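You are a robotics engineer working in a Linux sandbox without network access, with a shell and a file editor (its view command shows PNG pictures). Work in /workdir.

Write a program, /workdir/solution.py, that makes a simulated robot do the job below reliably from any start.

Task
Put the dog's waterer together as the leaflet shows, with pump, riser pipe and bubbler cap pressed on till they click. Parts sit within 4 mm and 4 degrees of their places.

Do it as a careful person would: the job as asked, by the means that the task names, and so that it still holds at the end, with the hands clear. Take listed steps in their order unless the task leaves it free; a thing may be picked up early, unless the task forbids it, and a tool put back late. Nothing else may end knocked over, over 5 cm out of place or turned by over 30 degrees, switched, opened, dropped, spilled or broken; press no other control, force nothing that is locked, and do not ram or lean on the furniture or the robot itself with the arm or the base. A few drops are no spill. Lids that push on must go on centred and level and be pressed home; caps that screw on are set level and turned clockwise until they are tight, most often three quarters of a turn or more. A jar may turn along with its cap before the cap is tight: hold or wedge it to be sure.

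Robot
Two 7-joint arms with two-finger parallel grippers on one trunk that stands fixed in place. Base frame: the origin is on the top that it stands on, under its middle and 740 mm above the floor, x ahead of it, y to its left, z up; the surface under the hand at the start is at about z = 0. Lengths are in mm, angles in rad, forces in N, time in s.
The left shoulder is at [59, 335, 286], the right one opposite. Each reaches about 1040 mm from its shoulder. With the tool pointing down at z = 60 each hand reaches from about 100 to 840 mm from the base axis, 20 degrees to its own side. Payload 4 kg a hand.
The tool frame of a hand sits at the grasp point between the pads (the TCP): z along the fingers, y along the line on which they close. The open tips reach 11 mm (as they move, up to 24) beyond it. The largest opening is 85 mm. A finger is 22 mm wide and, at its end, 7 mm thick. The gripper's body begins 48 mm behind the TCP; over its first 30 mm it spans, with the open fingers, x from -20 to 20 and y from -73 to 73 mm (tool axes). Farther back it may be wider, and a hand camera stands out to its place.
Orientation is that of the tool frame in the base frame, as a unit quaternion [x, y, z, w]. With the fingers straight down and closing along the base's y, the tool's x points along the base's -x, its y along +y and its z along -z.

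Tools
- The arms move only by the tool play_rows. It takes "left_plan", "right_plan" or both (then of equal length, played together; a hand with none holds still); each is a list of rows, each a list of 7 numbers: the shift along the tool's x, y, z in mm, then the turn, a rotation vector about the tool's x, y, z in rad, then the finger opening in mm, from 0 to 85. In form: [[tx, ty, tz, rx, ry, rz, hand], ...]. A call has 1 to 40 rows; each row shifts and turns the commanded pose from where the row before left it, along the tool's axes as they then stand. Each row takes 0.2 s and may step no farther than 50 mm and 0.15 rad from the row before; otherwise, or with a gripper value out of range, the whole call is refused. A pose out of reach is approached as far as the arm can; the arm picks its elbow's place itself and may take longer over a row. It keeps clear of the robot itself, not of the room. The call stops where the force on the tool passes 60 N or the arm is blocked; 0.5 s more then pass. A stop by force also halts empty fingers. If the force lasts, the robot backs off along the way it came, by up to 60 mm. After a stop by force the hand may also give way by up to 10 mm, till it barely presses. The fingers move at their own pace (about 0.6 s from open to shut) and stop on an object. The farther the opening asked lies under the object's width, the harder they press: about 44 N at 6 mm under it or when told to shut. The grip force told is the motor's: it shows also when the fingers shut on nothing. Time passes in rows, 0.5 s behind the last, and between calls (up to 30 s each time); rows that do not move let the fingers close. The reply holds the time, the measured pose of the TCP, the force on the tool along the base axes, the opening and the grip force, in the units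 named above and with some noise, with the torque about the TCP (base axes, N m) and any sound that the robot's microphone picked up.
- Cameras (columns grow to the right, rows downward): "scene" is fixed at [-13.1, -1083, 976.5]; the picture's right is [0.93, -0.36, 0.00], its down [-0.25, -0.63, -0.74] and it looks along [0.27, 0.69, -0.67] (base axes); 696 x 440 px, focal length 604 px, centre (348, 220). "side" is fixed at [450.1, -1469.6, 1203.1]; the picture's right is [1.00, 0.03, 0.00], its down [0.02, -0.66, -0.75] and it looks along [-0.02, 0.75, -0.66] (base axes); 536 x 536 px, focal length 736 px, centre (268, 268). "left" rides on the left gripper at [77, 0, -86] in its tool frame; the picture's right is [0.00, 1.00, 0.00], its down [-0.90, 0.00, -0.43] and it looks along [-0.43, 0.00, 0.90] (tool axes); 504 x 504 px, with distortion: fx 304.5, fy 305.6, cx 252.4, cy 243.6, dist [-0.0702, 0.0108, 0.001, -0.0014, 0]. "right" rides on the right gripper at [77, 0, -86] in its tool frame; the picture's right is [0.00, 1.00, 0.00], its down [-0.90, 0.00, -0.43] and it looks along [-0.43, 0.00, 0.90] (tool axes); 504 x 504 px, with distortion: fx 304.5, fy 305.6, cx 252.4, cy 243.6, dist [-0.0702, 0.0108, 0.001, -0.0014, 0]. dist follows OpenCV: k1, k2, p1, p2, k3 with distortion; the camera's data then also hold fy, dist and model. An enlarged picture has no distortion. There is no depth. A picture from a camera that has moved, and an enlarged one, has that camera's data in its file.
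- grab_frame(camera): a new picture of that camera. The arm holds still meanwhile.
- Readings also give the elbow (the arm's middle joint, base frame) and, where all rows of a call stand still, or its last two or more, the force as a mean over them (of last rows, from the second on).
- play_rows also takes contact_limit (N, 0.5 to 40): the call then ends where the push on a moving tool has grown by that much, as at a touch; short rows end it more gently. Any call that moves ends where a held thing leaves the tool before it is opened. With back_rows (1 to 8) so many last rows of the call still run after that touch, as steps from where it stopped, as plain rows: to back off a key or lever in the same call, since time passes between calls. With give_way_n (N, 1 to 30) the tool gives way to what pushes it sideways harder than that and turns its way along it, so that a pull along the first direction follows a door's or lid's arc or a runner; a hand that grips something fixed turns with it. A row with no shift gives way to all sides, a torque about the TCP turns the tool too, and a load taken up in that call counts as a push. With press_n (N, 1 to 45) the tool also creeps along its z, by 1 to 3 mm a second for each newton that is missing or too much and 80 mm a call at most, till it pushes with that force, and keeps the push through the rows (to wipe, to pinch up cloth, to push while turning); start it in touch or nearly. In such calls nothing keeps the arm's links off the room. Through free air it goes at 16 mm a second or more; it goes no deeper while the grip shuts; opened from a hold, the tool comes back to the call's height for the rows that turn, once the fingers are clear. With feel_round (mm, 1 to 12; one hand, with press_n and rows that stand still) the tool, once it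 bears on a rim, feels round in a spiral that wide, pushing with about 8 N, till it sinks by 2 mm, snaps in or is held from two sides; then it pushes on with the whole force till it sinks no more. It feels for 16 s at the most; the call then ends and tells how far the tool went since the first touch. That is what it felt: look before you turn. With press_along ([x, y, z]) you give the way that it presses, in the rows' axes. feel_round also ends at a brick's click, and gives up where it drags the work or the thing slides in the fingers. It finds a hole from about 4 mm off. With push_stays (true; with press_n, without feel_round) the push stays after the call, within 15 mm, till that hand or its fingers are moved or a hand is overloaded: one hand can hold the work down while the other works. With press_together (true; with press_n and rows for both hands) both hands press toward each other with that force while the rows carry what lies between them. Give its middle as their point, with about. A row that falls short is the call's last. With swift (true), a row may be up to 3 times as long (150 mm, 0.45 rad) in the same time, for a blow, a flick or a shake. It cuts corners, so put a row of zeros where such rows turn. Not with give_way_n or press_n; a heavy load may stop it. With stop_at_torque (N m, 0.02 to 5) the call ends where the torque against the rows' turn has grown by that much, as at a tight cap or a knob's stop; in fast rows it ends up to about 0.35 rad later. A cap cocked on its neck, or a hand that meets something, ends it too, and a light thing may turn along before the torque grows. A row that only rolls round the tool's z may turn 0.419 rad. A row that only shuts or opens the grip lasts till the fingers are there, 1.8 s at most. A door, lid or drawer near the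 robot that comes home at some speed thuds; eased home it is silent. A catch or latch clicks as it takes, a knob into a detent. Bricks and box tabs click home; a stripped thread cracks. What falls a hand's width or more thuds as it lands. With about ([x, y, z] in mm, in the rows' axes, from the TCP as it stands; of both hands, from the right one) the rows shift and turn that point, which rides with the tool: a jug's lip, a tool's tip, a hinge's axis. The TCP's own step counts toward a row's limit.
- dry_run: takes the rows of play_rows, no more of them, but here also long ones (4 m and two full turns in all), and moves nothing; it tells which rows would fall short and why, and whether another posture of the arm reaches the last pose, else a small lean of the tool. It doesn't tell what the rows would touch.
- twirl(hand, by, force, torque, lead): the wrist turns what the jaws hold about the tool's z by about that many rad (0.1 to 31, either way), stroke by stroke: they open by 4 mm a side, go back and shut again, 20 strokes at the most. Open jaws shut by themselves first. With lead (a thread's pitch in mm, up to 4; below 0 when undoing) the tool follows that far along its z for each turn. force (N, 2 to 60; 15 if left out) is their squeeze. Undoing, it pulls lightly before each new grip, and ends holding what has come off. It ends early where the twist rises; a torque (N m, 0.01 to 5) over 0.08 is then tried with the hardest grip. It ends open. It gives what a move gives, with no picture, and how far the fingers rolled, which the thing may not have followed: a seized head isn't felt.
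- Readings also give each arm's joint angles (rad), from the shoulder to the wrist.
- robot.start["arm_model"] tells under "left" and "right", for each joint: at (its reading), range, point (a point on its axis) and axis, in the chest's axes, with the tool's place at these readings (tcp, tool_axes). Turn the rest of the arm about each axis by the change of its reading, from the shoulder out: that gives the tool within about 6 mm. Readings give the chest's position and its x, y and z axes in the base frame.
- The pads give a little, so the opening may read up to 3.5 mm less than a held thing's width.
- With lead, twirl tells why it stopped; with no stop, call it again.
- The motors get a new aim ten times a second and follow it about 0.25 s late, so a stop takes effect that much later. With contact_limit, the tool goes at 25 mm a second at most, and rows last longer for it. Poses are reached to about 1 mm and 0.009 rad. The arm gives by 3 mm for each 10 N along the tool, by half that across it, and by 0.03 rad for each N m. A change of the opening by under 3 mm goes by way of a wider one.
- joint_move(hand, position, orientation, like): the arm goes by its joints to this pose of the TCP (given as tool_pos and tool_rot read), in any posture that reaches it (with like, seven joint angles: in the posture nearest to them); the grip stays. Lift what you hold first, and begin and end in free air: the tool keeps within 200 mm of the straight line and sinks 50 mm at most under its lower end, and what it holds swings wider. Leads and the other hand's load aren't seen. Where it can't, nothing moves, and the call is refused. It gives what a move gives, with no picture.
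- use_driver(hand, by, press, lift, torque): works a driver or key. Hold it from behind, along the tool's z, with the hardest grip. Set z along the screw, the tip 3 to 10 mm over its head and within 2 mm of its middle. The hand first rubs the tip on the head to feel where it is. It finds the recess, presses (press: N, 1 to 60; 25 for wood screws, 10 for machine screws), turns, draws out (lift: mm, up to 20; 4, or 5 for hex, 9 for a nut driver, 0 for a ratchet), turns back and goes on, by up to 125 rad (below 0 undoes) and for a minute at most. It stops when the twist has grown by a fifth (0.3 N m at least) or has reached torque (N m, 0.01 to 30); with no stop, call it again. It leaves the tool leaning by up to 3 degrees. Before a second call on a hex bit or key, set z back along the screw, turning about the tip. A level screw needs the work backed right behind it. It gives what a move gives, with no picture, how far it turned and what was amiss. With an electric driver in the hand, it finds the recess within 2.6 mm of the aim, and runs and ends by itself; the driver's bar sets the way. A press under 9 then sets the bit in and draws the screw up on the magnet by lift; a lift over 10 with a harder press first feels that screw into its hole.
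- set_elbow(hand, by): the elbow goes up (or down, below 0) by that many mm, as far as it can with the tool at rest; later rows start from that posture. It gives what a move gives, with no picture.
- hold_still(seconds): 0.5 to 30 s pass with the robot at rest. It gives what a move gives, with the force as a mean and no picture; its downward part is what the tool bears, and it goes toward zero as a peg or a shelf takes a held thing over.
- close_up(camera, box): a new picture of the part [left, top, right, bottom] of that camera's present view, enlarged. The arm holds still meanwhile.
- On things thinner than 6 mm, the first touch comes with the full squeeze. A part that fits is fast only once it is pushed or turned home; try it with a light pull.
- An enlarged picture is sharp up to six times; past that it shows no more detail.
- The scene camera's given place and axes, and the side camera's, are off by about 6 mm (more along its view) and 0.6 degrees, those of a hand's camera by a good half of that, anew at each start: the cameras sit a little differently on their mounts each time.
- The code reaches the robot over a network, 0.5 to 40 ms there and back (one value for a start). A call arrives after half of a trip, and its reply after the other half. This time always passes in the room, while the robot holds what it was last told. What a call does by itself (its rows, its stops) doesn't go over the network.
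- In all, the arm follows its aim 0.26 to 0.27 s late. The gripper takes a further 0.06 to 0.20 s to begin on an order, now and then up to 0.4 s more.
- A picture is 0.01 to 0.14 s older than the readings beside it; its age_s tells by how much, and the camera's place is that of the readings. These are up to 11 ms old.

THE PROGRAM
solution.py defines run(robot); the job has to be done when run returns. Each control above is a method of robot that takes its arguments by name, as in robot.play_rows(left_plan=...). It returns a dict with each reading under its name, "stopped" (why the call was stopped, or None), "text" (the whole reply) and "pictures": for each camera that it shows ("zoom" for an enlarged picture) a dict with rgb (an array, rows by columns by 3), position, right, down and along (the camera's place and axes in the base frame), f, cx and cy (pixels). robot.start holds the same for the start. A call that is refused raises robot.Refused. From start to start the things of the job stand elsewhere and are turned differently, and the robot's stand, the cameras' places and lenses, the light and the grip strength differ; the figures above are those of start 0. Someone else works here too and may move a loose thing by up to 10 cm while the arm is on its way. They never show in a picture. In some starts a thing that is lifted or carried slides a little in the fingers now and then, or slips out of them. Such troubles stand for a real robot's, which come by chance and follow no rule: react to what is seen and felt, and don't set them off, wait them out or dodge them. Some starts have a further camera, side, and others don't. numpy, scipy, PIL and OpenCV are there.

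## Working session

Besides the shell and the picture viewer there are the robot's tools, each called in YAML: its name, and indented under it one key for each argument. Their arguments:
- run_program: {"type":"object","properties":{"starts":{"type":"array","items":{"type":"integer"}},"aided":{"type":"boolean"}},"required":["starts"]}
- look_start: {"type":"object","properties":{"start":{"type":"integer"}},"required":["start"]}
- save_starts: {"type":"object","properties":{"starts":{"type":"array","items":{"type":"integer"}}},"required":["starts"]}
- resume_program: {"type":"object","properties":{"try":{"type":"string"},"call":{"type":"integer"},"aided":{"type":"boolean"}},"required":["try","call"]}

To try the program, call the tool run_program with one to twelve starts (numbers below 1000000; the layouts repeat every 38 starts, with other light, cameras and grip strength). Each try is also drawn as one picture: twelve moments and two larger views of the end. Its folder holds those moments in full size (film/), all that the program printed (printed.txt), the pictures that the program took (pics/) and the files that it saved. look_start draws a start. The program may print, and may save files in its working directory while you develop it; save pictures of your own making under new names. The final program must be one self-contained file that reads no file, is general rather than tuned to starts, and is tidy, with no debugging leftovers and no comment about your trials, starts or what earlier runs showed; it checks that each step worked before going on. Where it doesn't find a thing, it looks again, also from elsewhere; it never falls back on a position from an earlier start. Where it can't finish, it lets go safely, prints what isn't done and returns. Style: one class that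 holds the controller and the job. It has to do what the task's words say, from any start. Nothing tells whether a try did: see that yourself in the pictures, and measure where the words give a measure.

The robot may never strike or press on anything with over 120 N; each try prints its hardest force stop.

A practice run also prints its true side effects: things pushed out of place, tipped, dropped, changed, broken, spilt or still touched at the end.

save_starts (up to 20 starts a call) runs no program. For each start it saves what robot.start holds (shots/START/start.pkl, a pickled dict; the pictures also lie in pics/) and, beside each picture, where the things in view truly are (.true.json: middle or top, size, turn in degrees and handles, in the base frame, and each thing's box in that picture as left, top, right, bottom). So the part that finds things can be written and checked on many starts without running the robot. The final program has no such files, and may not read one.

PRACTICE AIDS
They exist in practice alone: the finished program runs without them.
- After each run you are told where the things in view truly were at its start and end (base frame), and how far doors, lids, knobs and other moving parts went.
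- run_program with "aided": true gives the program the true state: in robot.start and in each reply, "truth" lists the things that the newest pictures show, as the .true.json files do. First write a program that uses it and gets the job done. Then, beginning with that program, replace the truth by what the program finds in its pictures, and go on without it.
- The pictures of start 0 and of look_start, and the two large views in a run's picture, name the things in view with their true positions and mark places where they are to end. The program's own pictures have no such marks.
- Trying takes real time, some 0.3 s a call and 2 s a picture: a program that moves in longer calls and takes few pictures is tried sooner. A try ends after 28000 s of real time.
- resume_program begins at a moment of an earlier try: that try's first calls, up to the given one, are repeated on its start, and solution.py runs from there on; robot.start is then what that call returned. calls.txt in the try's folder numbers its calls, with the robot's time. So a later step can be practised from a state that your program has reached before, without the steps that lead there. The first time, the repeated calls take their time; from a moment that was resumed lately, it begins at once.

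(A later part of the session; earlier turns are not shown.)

```bash
cd /workdir && cat src/45_fallen.py src/50_handle.py
```

```text
    # ------------------------------------------------------------------ finding a part that lies anyhow

    def others(self, name):
        return [(other, pose) for other, pose in self.place.items() if other != name]

    def hull(self, name, pose):
        """The outermost points of a part."""
        angles = np.linspace(0, 2 * np.pi, 36 if PARTS[name]["radius"] > 50 else 16, endpoint=False)
        corners = cv2.convexHull(np.array(PARTS[name]["profile"], np.float32))[:, 0]
        points = np.concatenate([self.circle(radius, height, angles) for radius, height in corners])
        return pose[0] + points @ self.frame_of(pose[1]).T

    def support_gap(self, name, pose):
        """How far a part in this pose would be from touching anything; below zero, how far it would be sunk."""
        hull = self.hull(name, pose)
        gaps = [hull[:, 2]]
        for other, other_pose in self.others(name):
            gaps += [self.gaps_to(other, other_pose, hull), self.gaps_to(name, pose, self.hull(other, other_pose))]
        return np.concatenate(gaps).min()

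    def likely_poses(self, name, maps, middle):
        """Tries a part's outline in all directions round a point; gives scores and poses."""
        part, reach = PARTS[name], 22
        step = CELL * max(0.8, np.hypot(part["radius"], part["height"] / 2) / 45)
        patches = []
        for sheet in maps:
            drop = sheet["eye"][2] - middle[2]
            zoom = CELL * drop / sheet["eye"][2] / step
            centre = 100 + zoom * (sheet["centre"] - self.project(sheet, middle))
            warp = np.c_[zoom * np.eye(2), centre - zoom * sheet["centre"]]
            patch = dict(sheet, rgb=cv2.warpAffine(sheet["rgb"], warp, (200, 200)), focal=zoom * sheet["focal"], centre=centre)
            colour = cv2.warpAffine((sheet[part["colour"]] * sheet["seen"]).astype(np.float32), warp, (200, 200))
            layers = self.edge_layers(patch, 1.0) * cv2.dilate(colour, np.ones((5, 5)))
            windows = sliding_window_view(np.pad(layers, [(0, 0), (reach, reach), (reach, reach)]), (2 * reach + 1,) * 2, (1, 2))
            patches.append((patch, windows, (middle - sheet["eye"])[:2] / drop / step))
        ups = np.linspace(1, 0.3 if name in DISCS else -1.0, 300)
        results = []
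        for up, angle in zip(ups, 2.39996 * np.arange(len(ups))):
            axis = self.circle(np.sqrt(1 - up * up), up, [angle])[0]
            pose, planes = (middle - axis * part["height"] / 2, axis), []
            for patch, windows, slant in patches:
                points, normals = self.outline(name, pose, patch, stride=3)
                columns, rows = np.round(self.project(patch, points)).astype(int).T
                planes.append((windows[self.layer_of(normals), rows, columns].sum(axis=0) / (len(points) + 5), slant))
            best = (-1.0, None)
            for rise in np.arange(max(-1 - self.hull(name, pose)[:, 2].min(), -30), 30, 1.5 * step):
                total = sum(cv2.warpAffine(plane, np.c_[np.eye(2), -rise * slant], plane.shape) for plane, slant in planes)
                _, score, _, (column, row) = cv2.minMaxLoc(total)
                if score > best[0]:
                    best = score, (pose[0] + [step * (column - reach), step * (row - reach), rise], axis)
            if best[1]:
                results.append(best)
        return results

    def identify(self, name, views, guesses):
        """Fits the best of some guessed poses to enlarged pictures; gives the best share and its pose."""
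        tried, results = [], [(0.0, None)]
        for _, pose in sorted(guesses, key=lambda guess: -guess[0]):
            middle = self.middle(name, pose)
            if any(pose[1] @ axis > 0.9 and np.linalg.norm(middle - point) < 15 for point, axis in tried):
                continue
            tried.append((middle, pose[1]))
            for shift, turn in ((5, 0.2), (3, 0.1), (1.5, 0.04)):
                gap = self.support_gap(name, pose)
                if 3 < gap < 15:
                    pose = pose[0] - gap * UP, pose[1]
                pose, share = self.fit(name, views, pose, (shift, shift, shift, turn, turn, 0), self.frame_of(pose[1]),
                                       self.middle(name, pose), self.others(name))
                if not 0.33 < share < 0.75:
                    break
            gap = self.support_gap(name, pose)
            results.append((share - 0.02 * np.clip(gap - 3, 0, 8) - 0.05 * max(-gap - 3, 0), pose))
            if len(tried) == 8 or results[-1][0] > 0.8:
                break
        return max(results, key=lambda result: result[0])

    def fit_seated(self, name, views, point):
        """Fits a part as sitting on its seat, close to a point; gives the best share and its pose."""
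        seat, best = np.r_[point[:2], PARTS[name]["seat"]], (-1.0, None)
        for shift in (np.zeros(3), *self.circle(1.4, 0, HEADINGS[::6])):
            pose, share = self.fit(name, views, (seat + shift, UP), (0.3, 0.3, 0.5, 0.005, 0.005, 0), among=self.assembly())
            best = max(best, (share, pose), key=lambda result: result[0])
            if share > 0.7:
                break
        return best

    def overlook(self, point, distance, roll=None):
        """Brings a hand to where its camera looks down on a point, with room to either side; gives hand and pose."""
        balls = np.concatenate([self.hand_balls(85.0) + [0, aside, 0, 0] for aside in (-70, 0, 70)])
        attitudes = [(100 * abs(lean), self.attitude(heading, lean))
                     for heading in HEADINGS for lean in np.radians(np.arange(-30, 31, 10))]
        choice = self.choose_pose(self.hands_for(point), attitudes, lambda axes: point - axes @ [30, 0, distance],
                                  balls, [], roll)
        if choice is None:
            return None
        self.park(OTHER[choice[1]])
        self.swing(*choice[1:4])
        return choice[1:4]

    def inspect(self, name, spot, roll):
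        """Looks at a spot from two sides; if the part is there, notes how it lies and gives True."""
        vantage = self.overlook(np.r_[spot[:2], max(15, spot[2] - 15)], 165, roll)
        if vantage is None:
            return False
        hand, position, axes = vantage
        maps, views = [], []
        for aside in (70, -70):
            self.go(hand, position + aside * axes[:, 1], axes)
            maps.append(self.without_leaflet(self.colour_map(self.look(hand))))
            views.append(self.look(hand, spot, 65 + 0.6 * PARTS[name]["radius"]))
        share, pose = self.identify(name, views, self.likely_poses(name, maps, spot))
        if np.hypot(*(spot - self.mate_point(name))[:2]) < 45:
            share, pose = max((share, pose), self.fit_seated(name, views, self.mate_point(name)), key=lambda result: result[0])
        if share < 0.55:
            return False
        self.place[name] = (pose[0] * [1, 1, 0], UP) if pose[1][2] > 0.998 and pose[0][2] < 2.5 else pose
        return True

    def hiding_places(self, name, view):
        """Spots where a lost part may lie, each with a penalty: patches of its colour, and things to land on."""
        sheet, basin = self.without_leaflet(self.colour_map(view)), self.place["basin"][0]
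        high = 90 if name in DISCS else min(105, PARTS[name]["seat"] + PARTS[name]["height"] / 2)
        around = [np.zeros(3)] if name in DISCS else [np.zeros(3), *self.circle(55, 0, HEADINGS[::6])]
        spots = [(110, basin + high * UP)]
        for other, pose in self.others(name):
            if {PARTS[name]["colour"], PARTS[other]["colour"]} in ({"pale"}, {"pale", "grey"}, {"dark", "carbon"}):
                sheet["seen"] = sheet["seen"] & ~self.silhouette(sheet["eye"], other, pose)
            if other in (*DISCS, "basin"):
                spots += [(150, pose[0] + 25 * UP + shift) for shift in around]
        spots += [(0, spot) for spot in self.spots_of(sheet, name, 25)]
        return spots + [(0, spot) for spot in self.spots_of(sheet, name, high) if np.hypot(*(spot - basin)[:2]) < 130]

    def recover(self, name):
        """Finds a part that has fallen or has been moved."""
        last, spots, tried = self.middle(name, self.place.pop(name)) * [1, 1, 0], [], []
        lookouts = sorted(LOOKOUTS, key=lambda lookout: np.hypot(*(last[:2] - lookout[1:3])))
        for turn, lookout in enumerate([None, *lookouts]):
            try:
                vantage = None if lookout else self.overlook(last, 290)
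                spots += self.hiding_places(name, self.look(vantage[0]) if vantage else self.look_out(lookout or lookouts[0]))
                for _ in range(3):
                    rated = [(penalty + np.hypot(*(spot - last)[:2]) + 250 * sum(np.linalg.norm(spot - old) < 30 for old in tried),
                              spot) for penalty, spot in spots]
                    rating, spot = min(rated, key=lambda item: item[0])
                    if rating > 280 + 60 * turn:
                        break
                    tried.append(spot)
                    if self.inspect(name, spot, (None, 0.0)[turn % 2]):
                        return
            except RuntimeError as trouble:
                print(f"Looking for the {name}: {trouble}.")
        raise RuntimeError(f"cannot find the {name}")

    # ------------------------------------------------------------------ handling

    @staticmethod
    def middle(name, pose):
        return pose[0] + pose[1] * PARTS[name]["height"] / 2

    def assembly(self):
        return [(name, self.place[name]) for name in ("basin", *self.done)]

    def held_pose(self):
        """Foot and axis of the held part in the base frame."""
        position, axes = self.pose(self.held["hand"])
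        return position + axes @ self.held["pose"][0], axes @ self.held["pose"][1]

    def note_held(self, pose):
        position, axes = self.pose(self.held["hand"])
        self.held["pose"] = (pose[0] - position) @ axes, pose[1] @ axes

    def holds(self):
        return bool(self.held) and abs(self.state[self.held["hand"] + "_opening"] - self.held["width"]) < 4.5

    def check_grip(self):
        if not self.holds():
            raise RuntimeError("it is not between the fingers")

    def measure(self, name, hand, spread):
        """Measures a part near its noted place from where the hand is, unless it is hidden; gives its middle."""
        (foot, axis), among = self.place[name], self.others(name)
        view = self.look(hand, self.middle(name, (foot, axis)), 38 + spread)
        if len(self.outline(name, (foot, axis), view, among)[0]) < 45:
            return self.middle(name, (foot, axis))
        guesses = [(foot, axis)]
        if name == "ring":      # its two ends differ only by a chamfer
            guesses.append((foot + PARTS[name]["height"] * axis, -axis))
        pose, share = max((self.fit(name, [view], guess, (spread, spread, 0, 0, 0, 0), among=among)
                           for guess in guesses), key=lambda result: result[1])
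        if share < (FOUND if axis[2] > 0.999 and name not in DISCS else FAINT):
            raise RuntimeError("it is not where it was seen")
        self.place[name] = pose
        return self.middle(name, pose)

    def measure_held(self, needed=FOUND):
        """Measures how the part lies in the fingers; gives the whole picture taken for it, or None."""
        name, hand = self.held["name"], self.held["hand"]
        self.check_grip()
        whole = self.look(hand)
        views = [self.look(hand, self.middle(name, self.held_pose()), 45), whole]
        position, axes = self.pose(hand)
        pads = position + 12 * axes[:, 2]
        best, fine = (needed, None), (2, 1, 3, 0.02, 0.08, 0)
        for spreads in ([fine], [(5, 1, 8, 0.015, 0.2, 0), fine], [(8, 1.5, 14, 0.03, 0.45, 0), fine]):
            pose = self.held_pose()
            for spread in spreads:
                pose, share = self.fit(name, views, pose, spread, axes, pads, among=self.assembly())
            best = max(best, (share, pose), key=lambda result: result[0])
            if share > 0.7:
                break
        if best[1] is None:
            return None
        self.note_held(best[1])
        return whole

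    def grip_point(self, name, band, axes):
        """Where the tool has to be for its pads to close on a band of a part; None if the ground is in the way."""
        (foot, axis), (width, height), out = self.place[name], band, self.way_out(axes)
        slant = self.lean_of(axes, axis)
        height = width / 2 if height is None else height + max(8, 8 * np.cos(slant) + 11 * np.sin(slant))
        tips = foot + axis * height + 8 * axes[:, 2]
        ground = max(self.hull(name, self.place[name])[:, 2].min(), 0)
        rise = max(ground + 2 - tips[2] + np.abs(axes[2, :2]) @ [11, width / 2 + 16], 0) / out[2]
        if rise > 9 or rise * -out @ axes[:, 2] > 6:
            return None
        return tips + rise * out - self.tip_reach(width) * axes[:, 2]

    def grips(self, name, band):
        """Attitudes at which the fingers close on a band of a part, with their costs."""
        axis = self.place[name][1]
        if band[1] is None:
            return [(60 * abs(lean), self.attitude(np.arctan2(axis[1], axis[0]) + side * np.pi / 2, lean))
                    for side in (-1, 1) for lean in np.radians(np.arange(-48, 49, 4)) if abs(axis[2]) < 0.2]
        level = np.cross(UP, axis) if abs(axis[2]) < 0.9999 else np.array([1.0, 0.0, 0.0])
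        limit = 0.63 if name in DISCS else max(0.63, np.arccos(axis[2]) + 0.3)
        options = []
        for heading in HEADINGS:
            closing = self.turn(axis * heading) @ level / np.linalg.norm(level)
            if abs(closing[2]) < 0.55:
                down = (closing[2] * closing - UP) / np.sqrt(1 - closing[2] ** 2)
                for lean in np.radians(np.arange(-64, 65, 4)):
                    axes = np.c_[np.cross(closing, down), closing, down] @ self.turn([0, lean, 0])
                    angles = np.array([self.lean_of(axes), self.lean_of(axes, axis)])
                    if angles[1] < limit:
                        options.append((angles @ [40, 60] + 30 * angles @ angles + 60 * abs(closing[2]), axes))
        return options

    def reach_for(self, name, band, opening, choice):
        """Brings the open fingers round a part, measuring it on the way."""
        _, hand, position, axes, way = choice
        over = self.hull(name, self.place[name])[:, 2].max() - position[2] + self.tip_reach(band[0])
        clear = (self.carry_height() + 15 - position[2]) * (np.hypot(*(position - self.place["basin"][0])[:2]) < 160)
        from_middle = position - self.middle(name, self.place[name])
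        self.park(OTHER[hand])
        self.swing(hand, position + way / way[2] * max(over + 50, 95, clear + 10), axes)
        self.set_fingers(hand, opening)
        position = self.measure(name, hand, 10) + from_middle
        self.go(hand, position + way / way[2] * max(over + 25, clear), axes, step=20)
        stopped = self.glide(hand, position, axes, step=5, contact_limit=5)
< truncated lines 261-286 >
...     return False

    def drag_clear(self, name):
        """Rests the shut fingers on a part that no grip can get at, and draws it towards free room."""
        middle = self.middle(name, self.place[name])
        shift = max(self.circle(24, 0, HEADINGS),
                    key=lambda shift: self.clearance(np.array([middle + shift + 30 * UP]), np.zeros(1), [name]))
        attitudes = [(60 * abs(lean), self.attitude(heading, lean))
                     for heading in HEADINGS for lean in np.radians(np.arange(-30, 31, 5))]
        choice = self.choose_pose(self.hands_for(middle), attitudes,
                                  lambda axes: middle + 3 * UP - self.tip_reach(0) * axes[:, 2],
                                  self.hand_balls(0.0), [name], slanted=True)
        if choice is None:
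            raise RuntimeError("no hand has room to get at it")
        _, hand, position, axes, way = choice
        self.park(OTHER[hand])
        self.swing(hand, position + 125 * way, axes)
        self.set_fingers(hand, 0.0)
        if self.glide(hand, position, axes, step=4, contact_limit=2):
            self.glide(hand, self.pose(hand)[0] + shift - UP, step=3, contact_limit=12)
        self.go(hand, self.pose(hand)[0] + 125 * way, step=15)
        self.set_fingers(hand, 85.0)

    def aim_held(self, foot):
        """The tool pose that stands the held part upright on a point in the basin."""
        name, hand = self.held["name"], self.held["hand"]
        upright = self.levelled()
        choice = self.choose_pose([hand], [(0, self.turn(UP * heading) @ upright) for heading in HEADINGS],
                                  lambda axes: foot - axes @ self.held["pose"][0],
                                  self.hand_balls(min(85.0, self.held["width"] + 18)), [name, "basin", *self.done],
                                  self.roll_of(hand, *self.pose(hand)))
        if choice is None:
            raise RuntimeError("this hand cannot bring it into the basin")
        return choice[2:4]

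    def levelled(self):
        """The nearest tool attitude at which the held part is upright."""
        axis = self.held_pose()[1]
        tilt = np.cross(axis, UP)
        tilt *= np.arctan2(np.linalg.norm(tilt), axis[2]) / (np.linalg.norm(tilt) + 1e-12)
        return self.turn(tilt) @ self.pose(self.held["hand"])[1]

    def lift(self, height):
        """Takes the held part up, edging out from under whatever is in its way."""
        name, hand = self.held["name"], self.held["hand"]
        (position, axes), balls = self.pose(hand), self.load_balls()

        def merit(aside):
            way = [(position + aside * min(rise / 20, 1) + rise * UP, axes) for rise in (*range(8, 60, 4), 70, 85, 100)]
            return min(self.pose_clearance(way, balls, [name]), 3) - 0.1 * np.linalg.norm(aside)

        aside = max((shift for size in (0, 7, 14, 24) for shift in self.circle(size, 0, HEADINGS[::3])), key=merit)
        if aside.any() and not self.threaded(name):
            self.go(hand, position + aside + 20 * UP, step=5, contact_limit=8)
        self.rise(hand, height)
        self.check_grip()

    def carry(self, position, axes):
        """Lifts the held part and takes it to a tool pose, on an arc round the shoulder."""
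        name, hand = self.held["name"], self.held["hand"]
        self.lift(position[2])
        begin, begin_axes = self.pose(hand)
        pivot = self.shoulder(hand) * [1, 1, 0]
        polar = np.array([(self.bearing(hand, end), np.hypot(*(end - pivot)[:2]), end[2]) for end in (begin, position)])
        sweep = polar[1, 0] - polar[0, 0]
        spin = sweep + self.roll_of(hand, position, axes) - self.roll_of(hand, begin, begin_axes)
        rest = self.turn_of((self.turn(UP * spin) @ begin_axes).T @ axes)
        balls = self.load_balls()
        ways = []
        for lift, bulge in itertools.product((0, 40, 90), (0, -60, 60, -130)):
            length = np.hypot(sweep * polar[:, 1].max(), np.ptp(polar[:, 1]) + 2 * abs(bulge)) + 2 * lift
            count = int(max(length / 24, (abs(spin) + np.linalg.norm(rest)) / 0.085)) + 3
            poses = []
            for share in np.arange(1, count + 1) / count:
                share -= 0.06 * np.sin(2 * np.pi * share)
                angle, radius, height = polar[0] + share * (polar[1] - polar[0]) + np.sin(np.pi * share) * np.r_[0, bulge, lift]
                poses.append((pivot + [radius * np.cos(angle), radius * np.sin(angle), height],
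                              self.turn(UP * spin * share) @ begin_axes @ self.turn(rest * share)))
            if all(self.within_reach(hand, *pose) for pose in poses):
                ways.append((min(self.pose_clearance(poses, balls, [name]), 12) - 0.01 * (lift + abs(bulge)), poses))
        gap, poses = max(ways, key=lambda way: way[0], default=(-1, None))
        if gap < 0:
            raise RuntimeError("there is no free way to carry it")
        stopped = self.play(hand, self.rows_through(hand, poses))
        self.check_grip()
        if stopped:
            raise RuntimeError(f"the {hand} hand was stopped: {stopped}")

    def carry_height(self):
        """The height of a carried part's foot: clear of the basin and of what stands in it."""
        return 16 + max(pose[0][2] + PARTS[other]["height"] for other, pose in self.assembly())

    @staticmethod
    def depth_of(balls, axes):
        """How far below the grasp point a held part or a fingertip reaches at an attitude."""
        return float((1.35 * balls[:, 3] - balls[:, :3] @ axes[2])[balls[:, 3] <= 6].max())

    def release(self):
        """Opens the fingers and draws the hand up."""
        name, hand = self.held["name"], self.held["hand"]
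        self.place[name] = self.held_pose()
        self.set_fingers(hand, min(85.0, self.held["width"] + 18))
        self.held = None
        self.rise(hand, max(self.pose(hand)[0][2] + 90, 185))
        self.set_fingers(hand, 85.0)

    def choose_spot(self):
        """A tool pose that sets the held part on a free spot of the table, as upright as the grip allows."""
        name, hand = self.held["name"], self.held["hand"]
        here, axis = self.held_pose()[0], self.held["pose"][1]
        spots = []
        for x, y in itertools.product(range(170, 590, 40), range(-520, 380, 40)):
            if 330 < np.hypot(*([x, y] - self.shoulder(hand)[:2])) < 600 and y * SIDE[hand] > -200:
                room = self.clearance(np.array([[x, y, 2.0]]), np.zeros(1), [name]) - PARTS[name]["radius"]
                if room > 15:
                    spots.append((0.1 * np.hypot(*([x, y] - here[:2])) - min(room, 90), x, y))
        upright = np.arctan2(-axis[0], -axis[2]) * (abs(axis[1]) < 0.3)
        leans = [lean for lean in upright - np.sign(upright) * np.arange(0, abs(upright) + 0.01, 0.08) if abs(lean) < 1.2]
        attitudes = [(300 * abs(lean - upright), self.attitude(heading, lean)) for heading in HEADINGS for lean in leans]
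        middle, balls, choices = self.middle(name, self.held["pose"]), self.load_balls(), []
        while spots:
            penalty, x, y = min(spots)
            spots = [spot for spot in spots if np.hypot(spot[1] - x, spot[2] - y) > 50]
            choice = self.choose_pose([hand], attitudes,
                                      lambda axes: np.r_[[x, y] - axes[:2] @ middle, self.depth_of(balls, axes)],
                                      balls, [name], self.roll_of(hand, *self.pose(hand)))
            if choice and self.route(hand, choice[2] + 100 * UP, choice[3])[0] >= 0:
                choices.append((choice[0] + 0.5 * penalty, *choice[2:4]))
                if choice[0] < 25 + attitudes[0][0] or len(choices) == 15:
                    break
        if not choices:
            raise RuntimeError("there is no free spot to put it down")
        return min(choices, key=lambda choice: choice[0])[1:]

    def set_down(self):
        """Puts the held part on the table; tells whether it was upright when let go."""
        name, hand = self.held["name"], self.held["hand"]
        position, axes = self.pose(hand)
        self.lift(max(position[2] + 30, self.carry_height() + self.depth_of(self.load_balls(), axes)))
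        self.measure_held(0.5)
        position, axes = self.choose_spot()
        self.swing(hand, position + 100 * UP, axes)
        self.check_grip()
        self.go(hand, position + 25 * UP, axes, step=18)
        self.glide(hand, position - 5 * UP, axes, step=2.5, contact_limit=3)
        self.check_grip()
        self.release()
        foot, axis = self.place[name]
        if axis[2] > 0.99:
            self.place[name] = (foot * [1, 1, 0], UP)
        return axis[2] > 0.99

    # ------------------------------------------------------------------ joining

    def mate_point(self, name):
        """Where the axis of a part's mate is at the height of its mouth."""
        foot, axis = self.place[PARTS[name]["mate"]]
        return (foot + axis * (PARTS[name]["entry"] - foot[2])) * [1, 1, 0]

    def follow_basin(self, view, spread):
        """Measures the basin while a part is held, and follows it if it has crept; tells whether it was there."""
        name = "dish" if "dish" in self.done else "basin"
        among = self.assembly() + [(self.held["name"], self.held_pose())]
        pose, share = self.fit(name, [view], self.place[name], (spread, spread, 0, 0, 0, 0), among=among)
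        if share >= FAINT and np.linalg.norm(pose[0] - self.place[name][0]) > 2:
            self.shift_assembly(pose[0] - self.place[name][0])
        return share >= FAINT

    def find_basin(self, hand):
        """Looks with the free hand's camera for where the basin has gone."""
        self.park(OTHER[hand])
        last = self.place["basin"][0]
        for ahead in (0, -70, 60):
            self.swing(hand, last + [ahead, 0, 290], self.attitude(self.bearing(hand, last) + 1.6 * SIDE[hand]))
            sheet = self.without_leaflet(self.colour_map(self.look(hand)))
            foot = self.match(sheet, "basin", (last, UP), 140)[2][0]
            self.shift_assembly(foot - self.place["basin"][0])
            if self.follow_basin(self.look(hand, foot + 60 * UP, 115), 9):
                self.park(hand)
                return
        self.shift_assembly(last - self.place["basin"][0])
        raise RuntimeError("the basin cannot be found")

    def shift_assembly(self, shift):
        for name, (foot, axis) in self.assembly():
            self.place[name] = (foot + shift, axis)

    def ease(self, hand, rest, limit, until):
        """Pushes down in small steps, giving way sideways, until until() holds or the push reaches limit."""
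        force = self.nudge(hand, np.zeros(3)) - rest
        for _ in range(22):
            if until() or force[2] > limit:
                break
            aside = np.clip(0.3 * force[:2], -1.2, 1.2) * (np.hypot(*force[:2]) > 0.7)
            force = self.nudge(hand, np.r_[aside, -1.3 * (np.hypot(*force[:2]) < 3)]) - rest
            self.check_grip()
        done = until()
        if force[2] > 8:
            self.nudge(hand, np.r_[0.2 * force[:2], (force[2] - 5) / 3])
        return done

    def snapped(self, name):
        """Whether as many clicks have been heard as it takes to hold the parts up to this one."""
        return self.sounds.count("snap") - self.sounds.count("pop") >= sum(
            PARTS[other]["clicks"] for other in ORDER[:ORDER.index(name) + 1])

    def threaded(self, name):
        """Whether a loose part already sits on its mate, if not yet on its seat."""
        foot, axis = self.place[name]
        return (np.hypot(*(foot - self.mate_point(name))[:2]) < 3.5 and axis[2] > 0.995
                and foot[2] < PARTS[name]["entry"] + 1)

    def seated(self, name):
        foot, axis = self.place[name]
        return (self.threaded(name) and axis[2] > 0.9985 and abs(foot[2] - PARTS[name]["seat"]) < 2.5
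                and (self.snapped(name) or not PARTS[name]["clicks"]))

    def push_home(self, name, hand):
        """Pushes the held part down its mate to its seat; tells whether it got there."""
        part = PARTS[name]

        def above_seat():
            return self.held_pose()[0][2] - part["seat"]

        rest = self.nudge(hand, np.zeros(3))
        goal = 3.5 if part["clicks"] else -4.0
        snaps = self.sounds.count("snap")
        for _ in range(4):
            if above_seat() < goal + 1:
                break
            stopped = self.glide(hand, self.pose(hand)[0] - UP * (above_seat() - goal), step=3, contact_limit=3)
            self.check_grip()
            stuck = above_seat()
            if not stopped or stuck < max(goal + 1, 1.8):
                break
            if not self.ease(hand, rest, 7, lambda: above_seat() < max(stuck - 2.5, 1.8)):
                return False
        if part["clicks"]:
            return self.ease(hand, rest, 26, lambda: self.snapped(name)) or self.sounds.count("snap") > snaps
        return above_seat() < 2.2

    def insert(self, name, hand):
        """Takes the held part over its mate and down to its seat."""
        part, searched = PARTS[name], False
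        for _ in range(4):
            position, axes = self.aim_held(self.mate_point(name) + UP * part["seat"])
            heading = self.heading_of(axes)
            aside = -30 * np.r_[np.cos(heading), np.sin(heading), 0] * (name in DISCS)
            waiting = position + aside + UP * (self.carry_height() - part["seat"])
            self.carry(waiting, axes)
            view = self.measure_held()
            if view is None:
                raise RuntimeError("it cannot be made out between the fingers")
            if not self.follow_basin(view, 5) and not searched:
                self.find_basin(OTHER[hand])
                searched = True
                continue
            level = self.levelled()
            base = self.mate_point(name) - level @ self.held["pose"][0]
            mouth = base + UP * (part["entry"] + 6)
            self.go(hand, base + UP * max(self.held_pose()[0][2], part["entry"] + 12), level, step=10)
            if not self.glide(hand, mouth, level, step=5, contact_limit=4):
                self.settle(hand, mouth, level)
                if self.push_home(name, hand):
                    return
            self.check_grip()
            self.rise(hand, waiting[2])
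        raise RuntimeError("it does not go home")

    def join(self, name):
        """Seats the held part, lets go and checks that it stays."""
        hand, part = self.held["hand"], PARTS[name]
        if not (self.threaded(name) and self.push_home(name, hand)):
            self.insert(name, hand)
        self.release()
        view = self.look(hand, self.middle(name, self.place[name]), max(45, part["radius"] + 10))
        share, pose = self.fit_seated(name, [view], self.place[name][0])
        if share < FAINT:
            raise RuntimeError("it has not stayed on its seat")
        self.place[name] = pose
```

```bash
cd /workdir && cat src/60_job.py; cat ed.py; cat devlog.py
```

```text
    # ------------------------------------------------------------------ the job

    def look_out(self, lookout):
        """A picture of the table from one of the lookouts."""
        hand, x, y, heading = lookout
        if abs(self.pose(OTHER[hand])[0][1] - y) < 380:
            self.park(OTHER[hand])
        self.swing(hand, np.array([x, y, 320.0]), self.attitude(np.radians(heading)))
        return self.look(hand)

    def search(self, names, views, lookouts, doubt=3.0):
        """Finds things in the given pictures, and in pictures from further lookouts while any is missing."""
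        missing, lookouts = list(names), list(lookouts)
        maps = [self.colour_map(view) for view in views]
        while True:
            if self.leaflet is not None or self.find_leaflet(maps):
                free = [self.without_leaflet(sheet) for sheet in maps]
                for name in list(missing):
                    pose = self.find(name, free, [other for other in self.place if other not in missing], doubt)
                    if pose:
                        missing.remove(name)
                        self.place[name] = pose
            if not missing:
                return
            if not lookouts:
                raise RuntimeError(f"cannot find the {', '.join(missing)}")
            views.append(self.look_out(lookouts.pop(0)))
            maps.append(self.colour_map(views[-1]))

    def calibrate(self, hand):
        """Looks at the basin from four poses to learn how the hand's camera sits."""
        self.park(OTHER[hand])
        for _ in range(3):
            foot, views = self.place["basin"][0], []
            for roll, height, aside in ((-1.55, 180, 0), (1.6, 180, 0), (1.6, 280, 70), (1.6, 280, -70)):
                axes = self.attitude(self.bearing(hand, foot) + SIDE[hand] * roll)
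                (self.go if aside else self.swing)(hand, foot + height * UP + aside * axes[:, 1], axes)
                views.append(self.look(hand, foot + 40 * UP, 120))
            if self.solve_mount(hand, views) > 0.55:
                return
            self.mount[hand] = np.zeros(6)
            self.search(["basin"], [self.look(hand)], LOOKOUTS, doubt=10.0)
        raise RuntimeError(f"the {hand} camera cannot measure the basin")

    def survey(self):
        """Finds the leaflet and all parts, and calibrates both cameras."""
        for hand in SIDE:
            position, _ = self.pose(hand)
            self.go(hand, np.array([min(position[0], 410), position[1], 285]))
        views = [self.look_out(lookout) for lookout in LOOKOUTS[:3]]
        self.search(["basin"], views, LOOKOUTS[3:], doubt=10.0)
        self.calibrate("left")
        by_left = self.place["basin"][0]
        self.calibrate("right")
        if np.linalg.norm(by_left - self.place["basin"][0]) < 4:
            self.offset["left"] = by_left - self.place["basin"][0]
        self.search(["tray", "dish", "filter", "ring", "cap", "pump", "pipe"], views, LOOKOUTS[len(views):])
        for name, (foot, _) in self.place.items():
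            self.walls = np.maximum(self.walls, foot[:2] + PARTS[name]["radius"] + [45, 10])

    def install(self, name):
        """Gets one part onto its seat, from wherever it lies or falls."""
        bands = PARTS[name]["bands"]
        for attempt in range(12):
            if self.seated(name):
                return
            try:
                band = next((band for band in bands if self.pick(name, band, camera_inward=attempt % 3 == 2)), None)
                if band is None:
                    self.drag_clear(name)
                elif band == bands[0] and self.lean_of(self.pose(self.held["hand"])[1], self.place[name][1]) < 0.3:
                    self.join(name)
                    return
                elif self.set_down():
                    continue
            except RuntimeError as trouble:
                print(f"The {name}: {trouble}.")
                self.free_hands()
            self.recover(name)
        raise RuntimeError(f"the {name} would not go in")

    def free_hands(self):
        """Puts down what is still held, and lifts both hands."""
        if self.held:
            hand = self.held["hand"]
            try:
                self.check_grip()
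                self.set_down()
            except RuntimeError:
                if self.holds():
                    self.glide(hand, self.pose(hand)[0] * [1, 1, 0], step=5, contact_limit=3)
                if self.held:
                    self.release()
        for hand in SIDE:
            self.rise(hand, 185)
            if self.opening[hand] < 85:
                self.set_fingers(hand, 85.0)

    def work(self):
        try:
            self.survey()
            for name in ORDER:
                self.install(name)
                self.done.append(name)
        except RuntimeError as trouble:
            print(f"Stopped: {trouble}.")
        try:
            self.free_hands()
            for hand in SIDE:
                self.park(hand)
        except RuntimeError as trouble:
            print(f"The hands are not parked: {trouble}.")
        if len(self.done) < len(ORDER):
            print(f"Not put in: {', '.join(ORDER[len(self.done):])}.")
        elif not self.snapped("cap"):
            print("All parts are in, but one that had clicked has come loose again.")
        else:
            print("The waterer is put together.")


def run(robot):
    Assembler(robot).work()
def sub(f,a,b):
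    s=open(f).read(); assert s.count(a)==1,(f,a,s.count(a)); open(f,'w').write(s.replace(a,b))
def cut(f,a,b,new):
    s=open(f).read(); i=s.index(a); j=s.index(b,i) if b else len(s); open(f,'w').write(s[:i]+new+s[j:])
H,A,M,S,F,G,K,J=['src/'+n+'.py' for n in '00_head 10_arm 20_move 30_see 40_find 45_fallen 50_handle 60_job'.split()]

import time, pickle
NAMES={'waterer basin':'basin','waterer pump':'pump','riser pipe':'pipe','foam ring':'ring','filter tray':'tray','carbon filter':'filter','drinking dish':'dish','bubbler cap':'cap'}
np.set_printoptions(precision=2,suppress=True,linewidth=200)
class Log:
    def __init__(s,robot): s.r=robot; s.start=robot.start; s.Refused=robot.Refused; s.n=0; s.f=open('log.txt','w'); s.full=open('full.txt','w'); s.truth={}
    def say(s,*x): print(*x,file=s.f,flush=True)
    def __getattr__(s,k):
        def call(**kw):
            s.n+=1
            try: r=getattr(s.r,k)(**kw)
            except s.Refused as e: s.say(s.n,k,'REFUSED',e); raise
            h=kw.get('hand') or kw.get('camera') or ('left' if 'left_plan' in kw else 'right')
            print(s.n,k,r['text'],file=s.full,flush=True)
            for t in r.get('truth') or []: s.truth[NAMES.get(t['name'],'leaflet')]=t
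            o={a:b for a,b in kw.items() if a not in('hand','camera','position','orientation','like','left_plan','right_plan','box')}
            rows=np.array(kw.get(h+'_plan',[[0]*7]))
            if h+'_tool_pos' in r and k!='grab_frame':
                extra=[(a,str(b)[:130].replace('the force on the tool changed by as much as was asked','TOUCH')[:40 if 'changed by' in str(b) else 130]) for a,b in r.items() if not a.startswith(('left','right','chest','stopped in')) and a not in('text','pictures','time_s','truth') and b]
                if len(rows)>1 or k!='play_rows' or rows[:,:6].any() or extra: s.say(s.n,k[:5],h[0],len(rows),o or '','t',r['time_s'],r[h+'_tool_pos'],'F',r.get(h+'_mean force') or r[h+'_wrist_force'],'op',r[h+'_opening'],r[h+'_grip_force'],'ez',round(r[h+'_elbow'][2]),extra or '')
            return r
        return call
def instrument(a,log,keep=True):
    fit=a.fit; log.fits=[]
    def f(name,views,pose,spread,*k,**kw):
        p,q=fit(name,views,pose,spread,*k,**kw)
        if not getattr(a,'quiet',0):
            t=log.truth.get(name); tr=''
            if t: tr='true %s tilt %s'%(t['centre'],t['tilt'])
            log.say('    fit#%d'%len(log.fits),name,views[0]['hand'],'mid',p[0]+p[1]*PARTS[name]['height']/2,'moved',p[0]-pose[0],'tilt',round(np.degrees(np.arccos(min(1,p[1][2]))),1),'q',round(q,2),tr)
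            log.fits.append(dict(name=name,views=[dict({k:v for k,v in w.items() if isinstance(k,str) and k!='rgb'},png=cv2.imencode('.png',w['rgb'])[1] if keep else None) for w in views],pose=pose,spread=spread,k=k,kw=kw,result=p,mount={h:m.copy() for h,m in a.mount.items()}))
        return p,q
    a.fit=f
    sm=a.solve_mount
    def g(*k):
        a.quiet=1; q=sm(*k); a.quiet=0; log.say('    mount',k[0],a.mount[k[0]]*[1,1,1,1e3,1e3,1e3],'q',round(q,2),a.place['basin'][0]); return q
    a.solve_mount=g
def from_truth(a,start):
    for t in start['truth']:
        if t['name'] in NAMES: a.place[NAMES[t['name']]]=(np.array([*t['centre'][:2],0.]),UP)
        else:
            th=np.radians(t['yaw']+90); a.leaflet=np.array([t['centre'][0]-96.5*np.cos(th),t['centre'][1]-96.5*np.sin(th),th])
```

```bash
cd /workdir && sed -n 100,135p src/50_handle.py; cat dev_d.py; cat off.py; cat t23.py; cat t22.py; cat kin.py
```

```text
        clear = (self.carry_height() + 15 - position[2]) * (np.hypot(*(position - self.place["basin"][0])[:2]) < 160)
        from_middle = position - self.middle(name, self.place[name])
        self.park(OTHER[hand])
        self.swing(hand, position + way / way[2] * max(over + 50, 95, clear + 10), axes)
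        self.set_fingers(hand, opening)
        position = self.measure(name, hand, 10) + from_middle
        self.go(hand, position + way / way[2] * max(over + 25, clear), axes, step=20)
        stopped = self.glide(hand, position, axes, step=5, contact_limit=5)
        try:
            if np.linalg.norm(self.pose(hand)[0] - position) > (4 if stopped else 7):
                raise RuntimeError("the fingers did not get all the way to it")
            position = self.measure(name, hand, 3) + from_middle
        except RuntimeError:
            self.glide(hand, self.pose(hand)[0] + 70 * way, step=12)
            raise
        if not stopped:
            self.settle(hand, position, axes)

    def pick(self, name, band, camera_inward):
        """Grips a part by a band, as nearly from its top as there is room for; False if there is no room."""
        width, hands = band[0], self.hands_for(self.place[name][0])
        for opening in (min(width + 18, 85), width + 9):
            choice = self.choose_pose(hands, self.grips(name, band), functools.partial(self.grip_point, name, band),
                                      self.hand_balls(opening), [name],
                                      -1.6 * SIDE[hands[0]] if camera_inward else None, slanted=True)
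            if choice:
                self.reach_for(name, band, opening, choice)
                self.held = dict(name=name, hand=choice[1], width=width)
                self.note_held(self.place[name])
                self.held["pose"][0][1] -= self.middle(name, self.held["pose"])[1]    # closing draws it to the middle
                self.set_fingers(choice[1], max(width - 10, 0))
                self.check_grip()
                return True
        return False

    def drag_clear(self, name):

import builtins
INJECT=0
def run(robot):
    log=Log(robot); a=Assembler(log); instrument(a,log); shots=[]
    rng=np.random.default_rng(int(abs(robot.start['left_tool_pos'][0]*1000+robot.start['right_tool_pos'][1]*77))+int(np.asarray(robot.start['pictures']['scene']['rgb']).sum()))
    def say(*x,**k):
        if 'file' in k: return builtins.print(*x,**k)
        log.say('PRINT',*x); builtins.print(' '.join(map(str,x)).replace('hand was stopped: stopped in row','')[:80])
    globals()['print']=say
    cm=a.colour_map
    def colour_map(v):
        if 'tag' not in v:
            v['tag']=(['L1','R2','R1']+['more']*999)[len(shots)]
            shots.append(dict({k:w for k,w in v.items() if k!='rgb' and isinstance(k,str)},png=cv2.imencode('.png',v['rgb'])[1],truth=dict(log.truth),mount={h:m.copy() for h,m in a.mount.items()},done=list(a.done),place=dict(a.place),leaflet=a.leaflet)); log.say('    shot',len(shots)-1)
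        return cm(v)
    a.colour_map=colour_map
    fd=a.find
    def find(n,*k):
        a.quiet=1; p=fd(n,*k); a.quiet=0; t=log.truth.get(n,{}); log.say('    find',n,p and (a.middle(n,p),p[1]),'true',t.get('centre'),t.get('tilt')); return p
    a.find=find
    idf=a.identify
    def identify(n,views,guesses):
        a.quiet=1; q,p=idf(n,views,guesses); a.quiet=0; log.say('    identify',n,round(q,2),p and (a.middle(n,p),p[1])); return q,p
    a.identify=identify
    rc=a.recover
    def recover(n):
        t=None; n0=log.n
        if 'truth' in robot.start: log.grab_frame(camera='scene'); t=log.truth[n]; log.say('RECOVER',n,t['centre'],t['tilt'])
        try: rc(n)
        finally:
            p=a.place.get(n); say(' ',n,'found',p and (a.middle(n,p).round().astype(int).tolist(),round(np.degrees(np.arccos(min(1,p[1][2]))))),'true',t and ([int(v) for v in t['centre']],t['tilt']),'calls',n0,log.n)
    a.recover=recover
    ins=a.install
    wrong=set(rng.choice(ORDER,2,replace=False)) if INJECT<0 else ()
    def install(n):
        log.say('=====',n)
        if n in wrong:
            real=a.place['basin'][0].copy(); ca=a.carry
            def c2(position,axes):
                a.carry=ca; th=rng.uniform(0,6.3); d=rng.uniform(15,90)*np.array([np.cos(th),np.sin(th),0]); a.shift_assembly(d); say('WRONG',n,d.round()); return ca(position+d,axes)
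            a.carry=c2
        ins(n)
    a.install=install
    play=a.play; plan={n:int(rng.random()<INJECT*(1 if PARTS[n]['radius']<50 else .5)) for n in ORDER}; carry=a.carry
    if INJECT==2: plan={n:3*(n=='pipe') for n in ORDER}; globals()['ORDER']=ORDER[:3]
    def carry_(position,axes):
        n=a.held['name']
        if not plan[n]: return carry(position,axes)
        plan[n]-=1; phase=[1]
        def drop(hand,rows,**o):
            if len(rows)<4 or len(rows)>36: return play(hand,rows,**o)
            if phase[0]: phase[0]-=1; return play(hand,rows,**o)
            rows=[list(map(float,r)) for r in rows]; f=rng.uniform(0.55,1); i=int(f*(len(rows)-1))
            if INJECT==2:
                p,R=a.pose(hand); D=[]
                for r in rows: p=p+R@r[:3]; R=R@a.turn(r[3:6]); D.append(np.hypot(*(p-a.place['basin'][0])[:2]))
                i=int(np.argmin(np.abs(np.array(D)-rng.uniform(45,68))))+1; rows=rows[:i]
            R_=[r+[a.opening[hand]] for r in rows[:i]]+[r+[min(85,a.held['width']+20)] for r in (rows[i:]+[[0.]*6]*4)[:4]]
            tw=rng.normal(0,.035,2)*(1 if PARTS[n]['radius']<50 else .3)
            for r in R_[-6:]:
                if np.linalg.norm(r[3:6])<.09: r[3]+=float(np.clip(tw[0],-.04,.04)); r[4]+=float(np.clip(tw[1],-.04,.04))
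            a.command('play_rows',**{hand+'_plan':R_[:40]}); play(hand,[np.zeros(6)]*3); raise RuntimeError('INJECTED %.2f'%f)
        a.play=drop
        try: carry(position,axes)
        finally: a.play=play
    a.carry=carry_
    try: a.work(); say(' '.join(s[:2] for s in a.sounds),'calls',log.n)
    finally: pickle.dump(log.fits,open('fits.pkl','wb')); pickle.dump(shots,open('shots.pkl','wb'))
import glob, pickle, numpy as np, cv2, time
from truth import load
np.set_printoptions(precision=2,suppress=True,linewidth=220)
exec(''.join(open(f).read() for f in sorted(glob.glob('/workdir/src/*.py'))))
NAMES={'waterer basin':'basin','waterer pump':'pump','riser pipe':'pipe','foam ring':'ring','filter tray':'tray','carbon filter':'filter','drinking dish':'dish','bubbler cap':'cap'}
class Fake:
    def __init__(s,st): s.start=st
def setup(s,run=None):
    st,T=load(s%38); a=Assembler(Fake(st)); tr={NAMES[n]:np.array([*t['centre'][:2],0.]) for n,t in T.items() if n in NAMES}
    t=T['dog waterer leaflet']; th=np.radians(t['yaw']+90); tr['leaflet']=np.array([t['centre'][0]-96.5*np.cos(th),t['centre'][1]-96.5*np.sin(th),th])
    V={}
    if run:
        for n,p in pickle.load(open(f'/workdir/runs/{run}_start{s}/data.pkl','rb')).items():
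            v=a.view_of(p); v.update(hand=p['hand'],tool=p['pose'],opening=p['opening']); V[n]=v
    return a,tr,V
def overlay(a,name,pose,view,among=(),im=None,col=(0,0,255)):
    im=view['rgb'][:,:,::-1].copy() if im is None else im
    for u in a.project(view,a.outline(name,pose,view,among)[0]): cv2.circle(im,(int(round(u[0]*16)),int(round(u[1]*16))),16,col,-1,cv2.LINE_AA,4)
    return im
def sheet(ims,cols=3,size=504,out='/workdir/v/a.png'):
    ims=[cv2.resize(i,(size,size),interpolation=cv2.INTER_AREA) for i in ims]
    while len(ims)%cols: ims.append(ims[0]*0)
    cv2.imwrite(out,np.vstack([np.hstack(ims[i:i+cols]) for i in range(0,len(ims),cols)]))
def fits(run):
    F=pickle.load(open(glob.glob(f'/workdir/runs/{run}/fits.pkl')[0],'rb'))
    for f in F:
        for v in f['views']:
            if v.get('png') is not None: v['rgb']=cv2.imdecode(v['png'],1)
    return F
def blank():
    return Assembler(Fake(load(0)[0]))
def show(run,items,cols=3,size=504,mark=True):
    F=fits(run); a=blank(); ims=[]
    for it in items:
        i,k=it if isinstance(it,tuple) else (it,0); f=F[i]; a.mount=f['mount']; v=f['views'][k]
        im=overlay(a,f['name'],f['result'],v,f['kw'].get('among',())) if mark else v['rgb'][:,:,::-1].copy()
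        cv2.putText(im,f"{i} {f['name']}",(5,25),0,.8,(0,255,255),2); ims.append(im)
    sheet(ims,cols,size)
def shots(run):
    S=pickle.load(open(f'/workdir/runs/{run}/shots.pkl','rb'))
    for v in S: v['rgb']=cv2.imdecode(v['png'],1)
    return S
def surveys():
    out=[]
    for s in (0,9,18,30):
        a,tr,V=setup(s,'009'); out.append((f'009_{s}',a,tr,[V[k] for k in ('L1','R2','R1')]))
    for f in sorted(glob.glob('/workdir/runs/*/shots.pkl')):
        run=f.split('/')[-2]; s=int(run.split('start')[1]); S=[v for v in shots(run) if v['tag'] in ('L1','R2','R1')][:3]
        if len(S)==3: a,tr,_=setup(s); out.append((run,a,tr,S))
    return out
def drops(pat='*'):
    D=[]
    for f in sorted(glob.glob(f'/workdir/runs/{pat}/drops.pkl')):
        for d in pickle.load(open(f,'rb')):
            d['run']=f.split('/')[-2]
            for v in d['views']: v['rgb']=cv2.imdecode(v['png'],1)
            D.append(d)
    return D
from off import *
from kin2 import pose_at
from multiprocessing import Pool
def one(r):
    cv2.setNumThreads(1)
    a,tr,_=setup(0); a.leaflet=tr['leaflet']; B=tr['basin']; a.place={'basin':(B,UP),'pump':(B+7.8*UP,UP),'ring':(B+13*UP,UP)}; row=[]; n='pipe'
    for ang in range(40,150,10):
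        th=np.radians(200); p=pose_at(a,n,B[:2]+r*np.array([np.cos(th),np.sin(th)]),94.5,th+np.radians(ang),7.8); a.place[n]=p
        if a.support_gap(n,p)<-1.2: row.append('  '); continue
        s=' x'
        for k,b in enumerate(PARTS[n]['bands']):
            if a.choose_pose(['right'],a.grips(n,b),functools.partial(a.grip_point,n,b),a.hand_balls(b[0]+9),[n],slanted=True): s=' %d'%k; break
        row.append(s)
    return '%2d '%r+' '.join(row)
if __name__=='__main__':
    print('   '+' '.join('%2d'%(x//10) for x in range(40,150,10)))
    with Pool() as P: print(*P.map(one,range(38,76,4),1),sep='\n')
from off import *
import os
R=[]
for d in sorted(glob.glob('shots/*'),key=lambda d:int(d.split('/')[1])):
    s=int(d.split('/')[1]); st=pickle.load(open(d+'/start.pkl','rb'))
    for h in SIDE:
        im=np.asarray(st['pictures'][h]['rgb']).astype(float); c=im[120:300,100:400].reshape(-1,3)
        w=c[(c[:,0]>=c[:,1]-8)&(c[:,1]>c[:,2]+6)]
        m=np.median(w,axis=0) if len(w)>500 else np.zeros(3)
        g=im.mean(axis=2); noise=np.median(np.abs(cv2.Laplacian(g,-1)[120:300,100:400]))
        R.append((s,h,m,noise,im))
pickle.dump([r[:4] for r in R],open('expo.pkl','wb'))
R.sort(key=lambda r:r[2].sum())
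f=lambda r:f"{r[0]}{r[1][0]}{r[2].astype(int).tolist()}".replace(' ','')
print(len(R)); print('dark',*map(f,R[:10])); print('bright',*map(f,R[::-1][:26]))
print(np.percentile([r[2][1] for r in R],[5,25,50,75,90,95]))
N=sorted(R,key=lambda r:-r[3]); print('noise',[(r[0],r[1][0],round(r[3],1)) for r in N[:8]],np.median([r[3] for r in R]))
C=sorted(R[3:],key=lambda r:np.log(r[2][0]/r[2][2])); print('cast',*map(f,C[:5]),*map(f,C[-5:]))
ims=[]
for r in R[::-1][:8]+R[:4]:
    i=r[4][:,:,::-1].astype(np.uint8).copy(); cv2.putText(i,f(r),(5,25),0,.8,(0,0,255),2); ims.append(i)
sheet(ims,4,380)
from off import *
import sys
class Refused(Exception): pass
class Kin:
    Refused=Refused
    def __init__(s,st): s.start=st; s.st={k:v for k,v in st.items() if k not in('pictures','arm_model')}; s.st['stopped']=None; s.worst=(99,''); s.bad=[]
    def note(s,h,poses,tag):
        a=s.a; b=a.hand_balls(a.opening[h]); ign=[s.target]
        if a.held and a.held['hand']==h and 'pose' in a.held and tag=='rows' and a.opening[h]<a.held['width']: b=a.load_balls()
        if tag=='swing' and not a.held: ign=[]
        near=[np.hypot(*(p-a.place['basin'][0])[:2])<45 for p,R in poses]
        if all(near): ign+=['basin',*a.done]
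        g=a.pose_clearance(poses,b,ign)
        if g<s.worst[0]: s.worst=(round(g,1),tag,s.target,h,np.round(poses[-1][0]).tolist())
        if s.target and tag=='rows' and not all(a.within_reach(h,*p) for p in poses): s.bad.append(('reach',s.target,np.round(poses[-1][0]).tolist()))
    def put(s,h,p,R):
        s.st=dict(s.st); s.st[h+'_tool_pos']=p; s.st[h+'_tool_rot']=Rotation.from_matrix(R).as_quat(); s.st[h+'_mean force']=[0,0,0]
        return s.st
    def play_rows(s,left_plan=None,right_plan=None,contact_limit=None):
        h='left' if left_plan else 'right'; p,R=np.array(s.st[h+'_tool_pos'],float),Rotation.from_quat(s.st[h+'_tool_rot']).as_matrix(); poses=[]
        for r in left_plan or right_plan:
            assert np.linalg.norm(r[:3])<=50 and np.linalg.norm(r[3:6])<=.15,r
            p=p+R@r[:3]; R=R@s.a.turn(r[3:6]); poses.append((p,R))
        s.put(h,p,R); s.st[h+'_opening']=max(r[6],s.a.held['width'] if s.a.held and s.a.held['hand']==h else 0)
        if np.abs(np.array(left_plan or right_plan)[:,:6]).any():
            s.note(h,poses,'rows'); q=s.a.posture(h,p,R)
            if q is None: s.target and s.bad.append(('ik',s.target,np.round(p).tolist()))
            else: s.st[h+'_joint angles']=q
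        return s.st
    def joint_move(s,hand,position,orientation,like):
        q0=np.array(s.st[hand+'_joint angles']); q1=np.array(like)
        s.note(hand,[s.a.forward(hand,q0+t*(q1-q0))[:2] for t in np.linspace(0,1,30)],'swing')
        s.put(hand,np.array(position),Rotation.from_quat(orientation).as_matrix()); s.st[hand+'_joint angles']=q1; s.swings+=1; return s.st
def make(sn):
    a0,tr,_=setup(sn); k=Kin(a0.robot.start); a=Assembler(k); k.a=a; k.target=''; k.swing_all=True; k.swings=0; k.downs=[]
    a.leaflet=tr['leaflet']; a.place={n:(tr[n],UP) for n in PARTS}
    a.look=lambda *x,**y:1; a.fit=lambda n,v,p,*x,**y:(p,1.0); a.solve_mount=lambda *x:1.0
    a.outline=lambda *x:[range(99)]; a.search=lambda *x,**y:None; a.recover=lambda n:None
    def push(n,h):
        a.go(h,a.pose(h)[0]-UP*(a.held_pose()[0][2]-PARTS[n]['seat'])); a.sounds+=['snap']*PARTS[n]['clicks']; return True
    a.push_home=push
    ins=a.install; sd=a.set_down
    def install(n): k.target=n; ins(n)
    def set_down(*x): k.downs.append(k.target); return sd(*x)
    a.install=install; a.set_down=set_down
    return a,k,tr
if __name__=='__main__':
    import io,contextlib
    for sn in (map(int,sys.argv[1:]) if sys.argv[1:] else range(38)):
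        a,k,tr=make(sn); t=time.time(); f=io.StringIO()
        with contextlib.redirect_stdout(f): a.work()
        out=[l for l in f.getvalue().splitlines() if not l.lower().startswith(('done','the waterer'))]
        if out or k.bad or k.downs or k.worst[0]<8 or len(a.done)<7: print(sn,len(a.done),k.worst,k.downs,k.bad[:2],out[:2],k.swings,round(time.time()-t))
```

```bash
cd /workdir && ls runs; ls runs | grep 110; cat t18.py; cat lg.sh; nproc
```

```text
002_start1
004_start0
005_start0
006_start0
007_start0
008_start0
009_start0
009_start18
009_start30
009_start9
010_start0
011_start0
012_start0
013_start0
014_start0
015_start0
016_start0
017_start1
017_start2
017_start3
017_start4
017_start5
017_start6
018_start1
018_start2
018_start3
018_start4
018_start5
018_start6
018_start7
018_start8
019_start10
019_start11
019_start12
019_start13
019_start14
019_start15
019_start16
019_start17
019_start19
019_start20
019_start21
019_start22
020_start14
020_start20
020_start23
020_start3
020_start5
020_start8
021_start24
021_start25
021_start26
021_start27
021_start28
021_start29
021_start31
021_start32
022_start25
022_start26
022_start28
022_start33
022_start34
022_start35
022_start36
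022_start37
023_start101
023_start13
023_start2
023_start20
023_start26
023_start36
023_start37
023_start9
024_start101
024_start102
024_start103
024_start104
024_start20
024_start37
025_start105
025_start106
025_start107
025_start108
026_start105
026_start106
026_start107
026_start108
027_start15
028_start109
028_start110
028_start111
028_start112
028_start110
from off import *
import re,sys
from multiprocessing import Pool
def one(run):
    cv2.setNumThreads(1); a=blank(); out=[]; L=[l for l in open(f'runs/{run}/log.txt') if 'fit#' in l]; prev=None
    for i,(l,f) in enumerate(zip(L,fits(run))):
        m=re.search(r'true (\[.*?\])',l)
        if f['name'] not in sys.argv[1].split(',') or not m: continue
        t=np.array(eval(m[1])); a.mount=f['mount']; n=f['name']; sp=f['spread']
        if len(f['views'])==2 and sp[0]==2 and prev!=i-1: p,q=a.fit(n,f['views'],f['pose'],sp,*f['k'],**f['kw']); kind='held'
        elif sp[2]>0 and len(f['views'])==1 and prev!=i-1:
            a.place=dict(f['kw']['among']); a.done=[k for k in a.place if k!='basin']; q,p=a.fit_seated(n,f['views'],f['pose'][0]); kind='seat'
        else: continue
        prev=i; out.append((kind,n,run,i,round(q,2),round(float(np.linalg.norm(a.middle(n,p)-t)),1)))
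    return out
if __name__=='__main__':
    with Pool() as P: R=sum(P.map(one,[r[5:] for p in sys.argv[2:] for r in glob.glob(f'runs/{p}_*')],1),[])
    for k in sorted({r[:2] for r in R}):
        v=[r for r in R if r[:2]==k]; print(k,len(v),'q',sorted(r[4] for r in v)[:5],'err',[(r[5],r[2][:11],r[3]) for r in sorted(v,key=lambda r:-r[5])[:3]])
#!/bin/bash
# lg.sh run from to
sed -n "${2:-1},${3:-9999}p" runs/$1/log.txt | sed -E "s/ ez [0-9]+//; s/ t [0-9.]+//; s/play_ //; s/\{'contact_limit': ([0-9]+)\}/cl\1/; s/, /,/g; s/ +/ /g; s/stopped in row/row/; s/\('stopped',//" | cut -c1-${4:-170}
2
```

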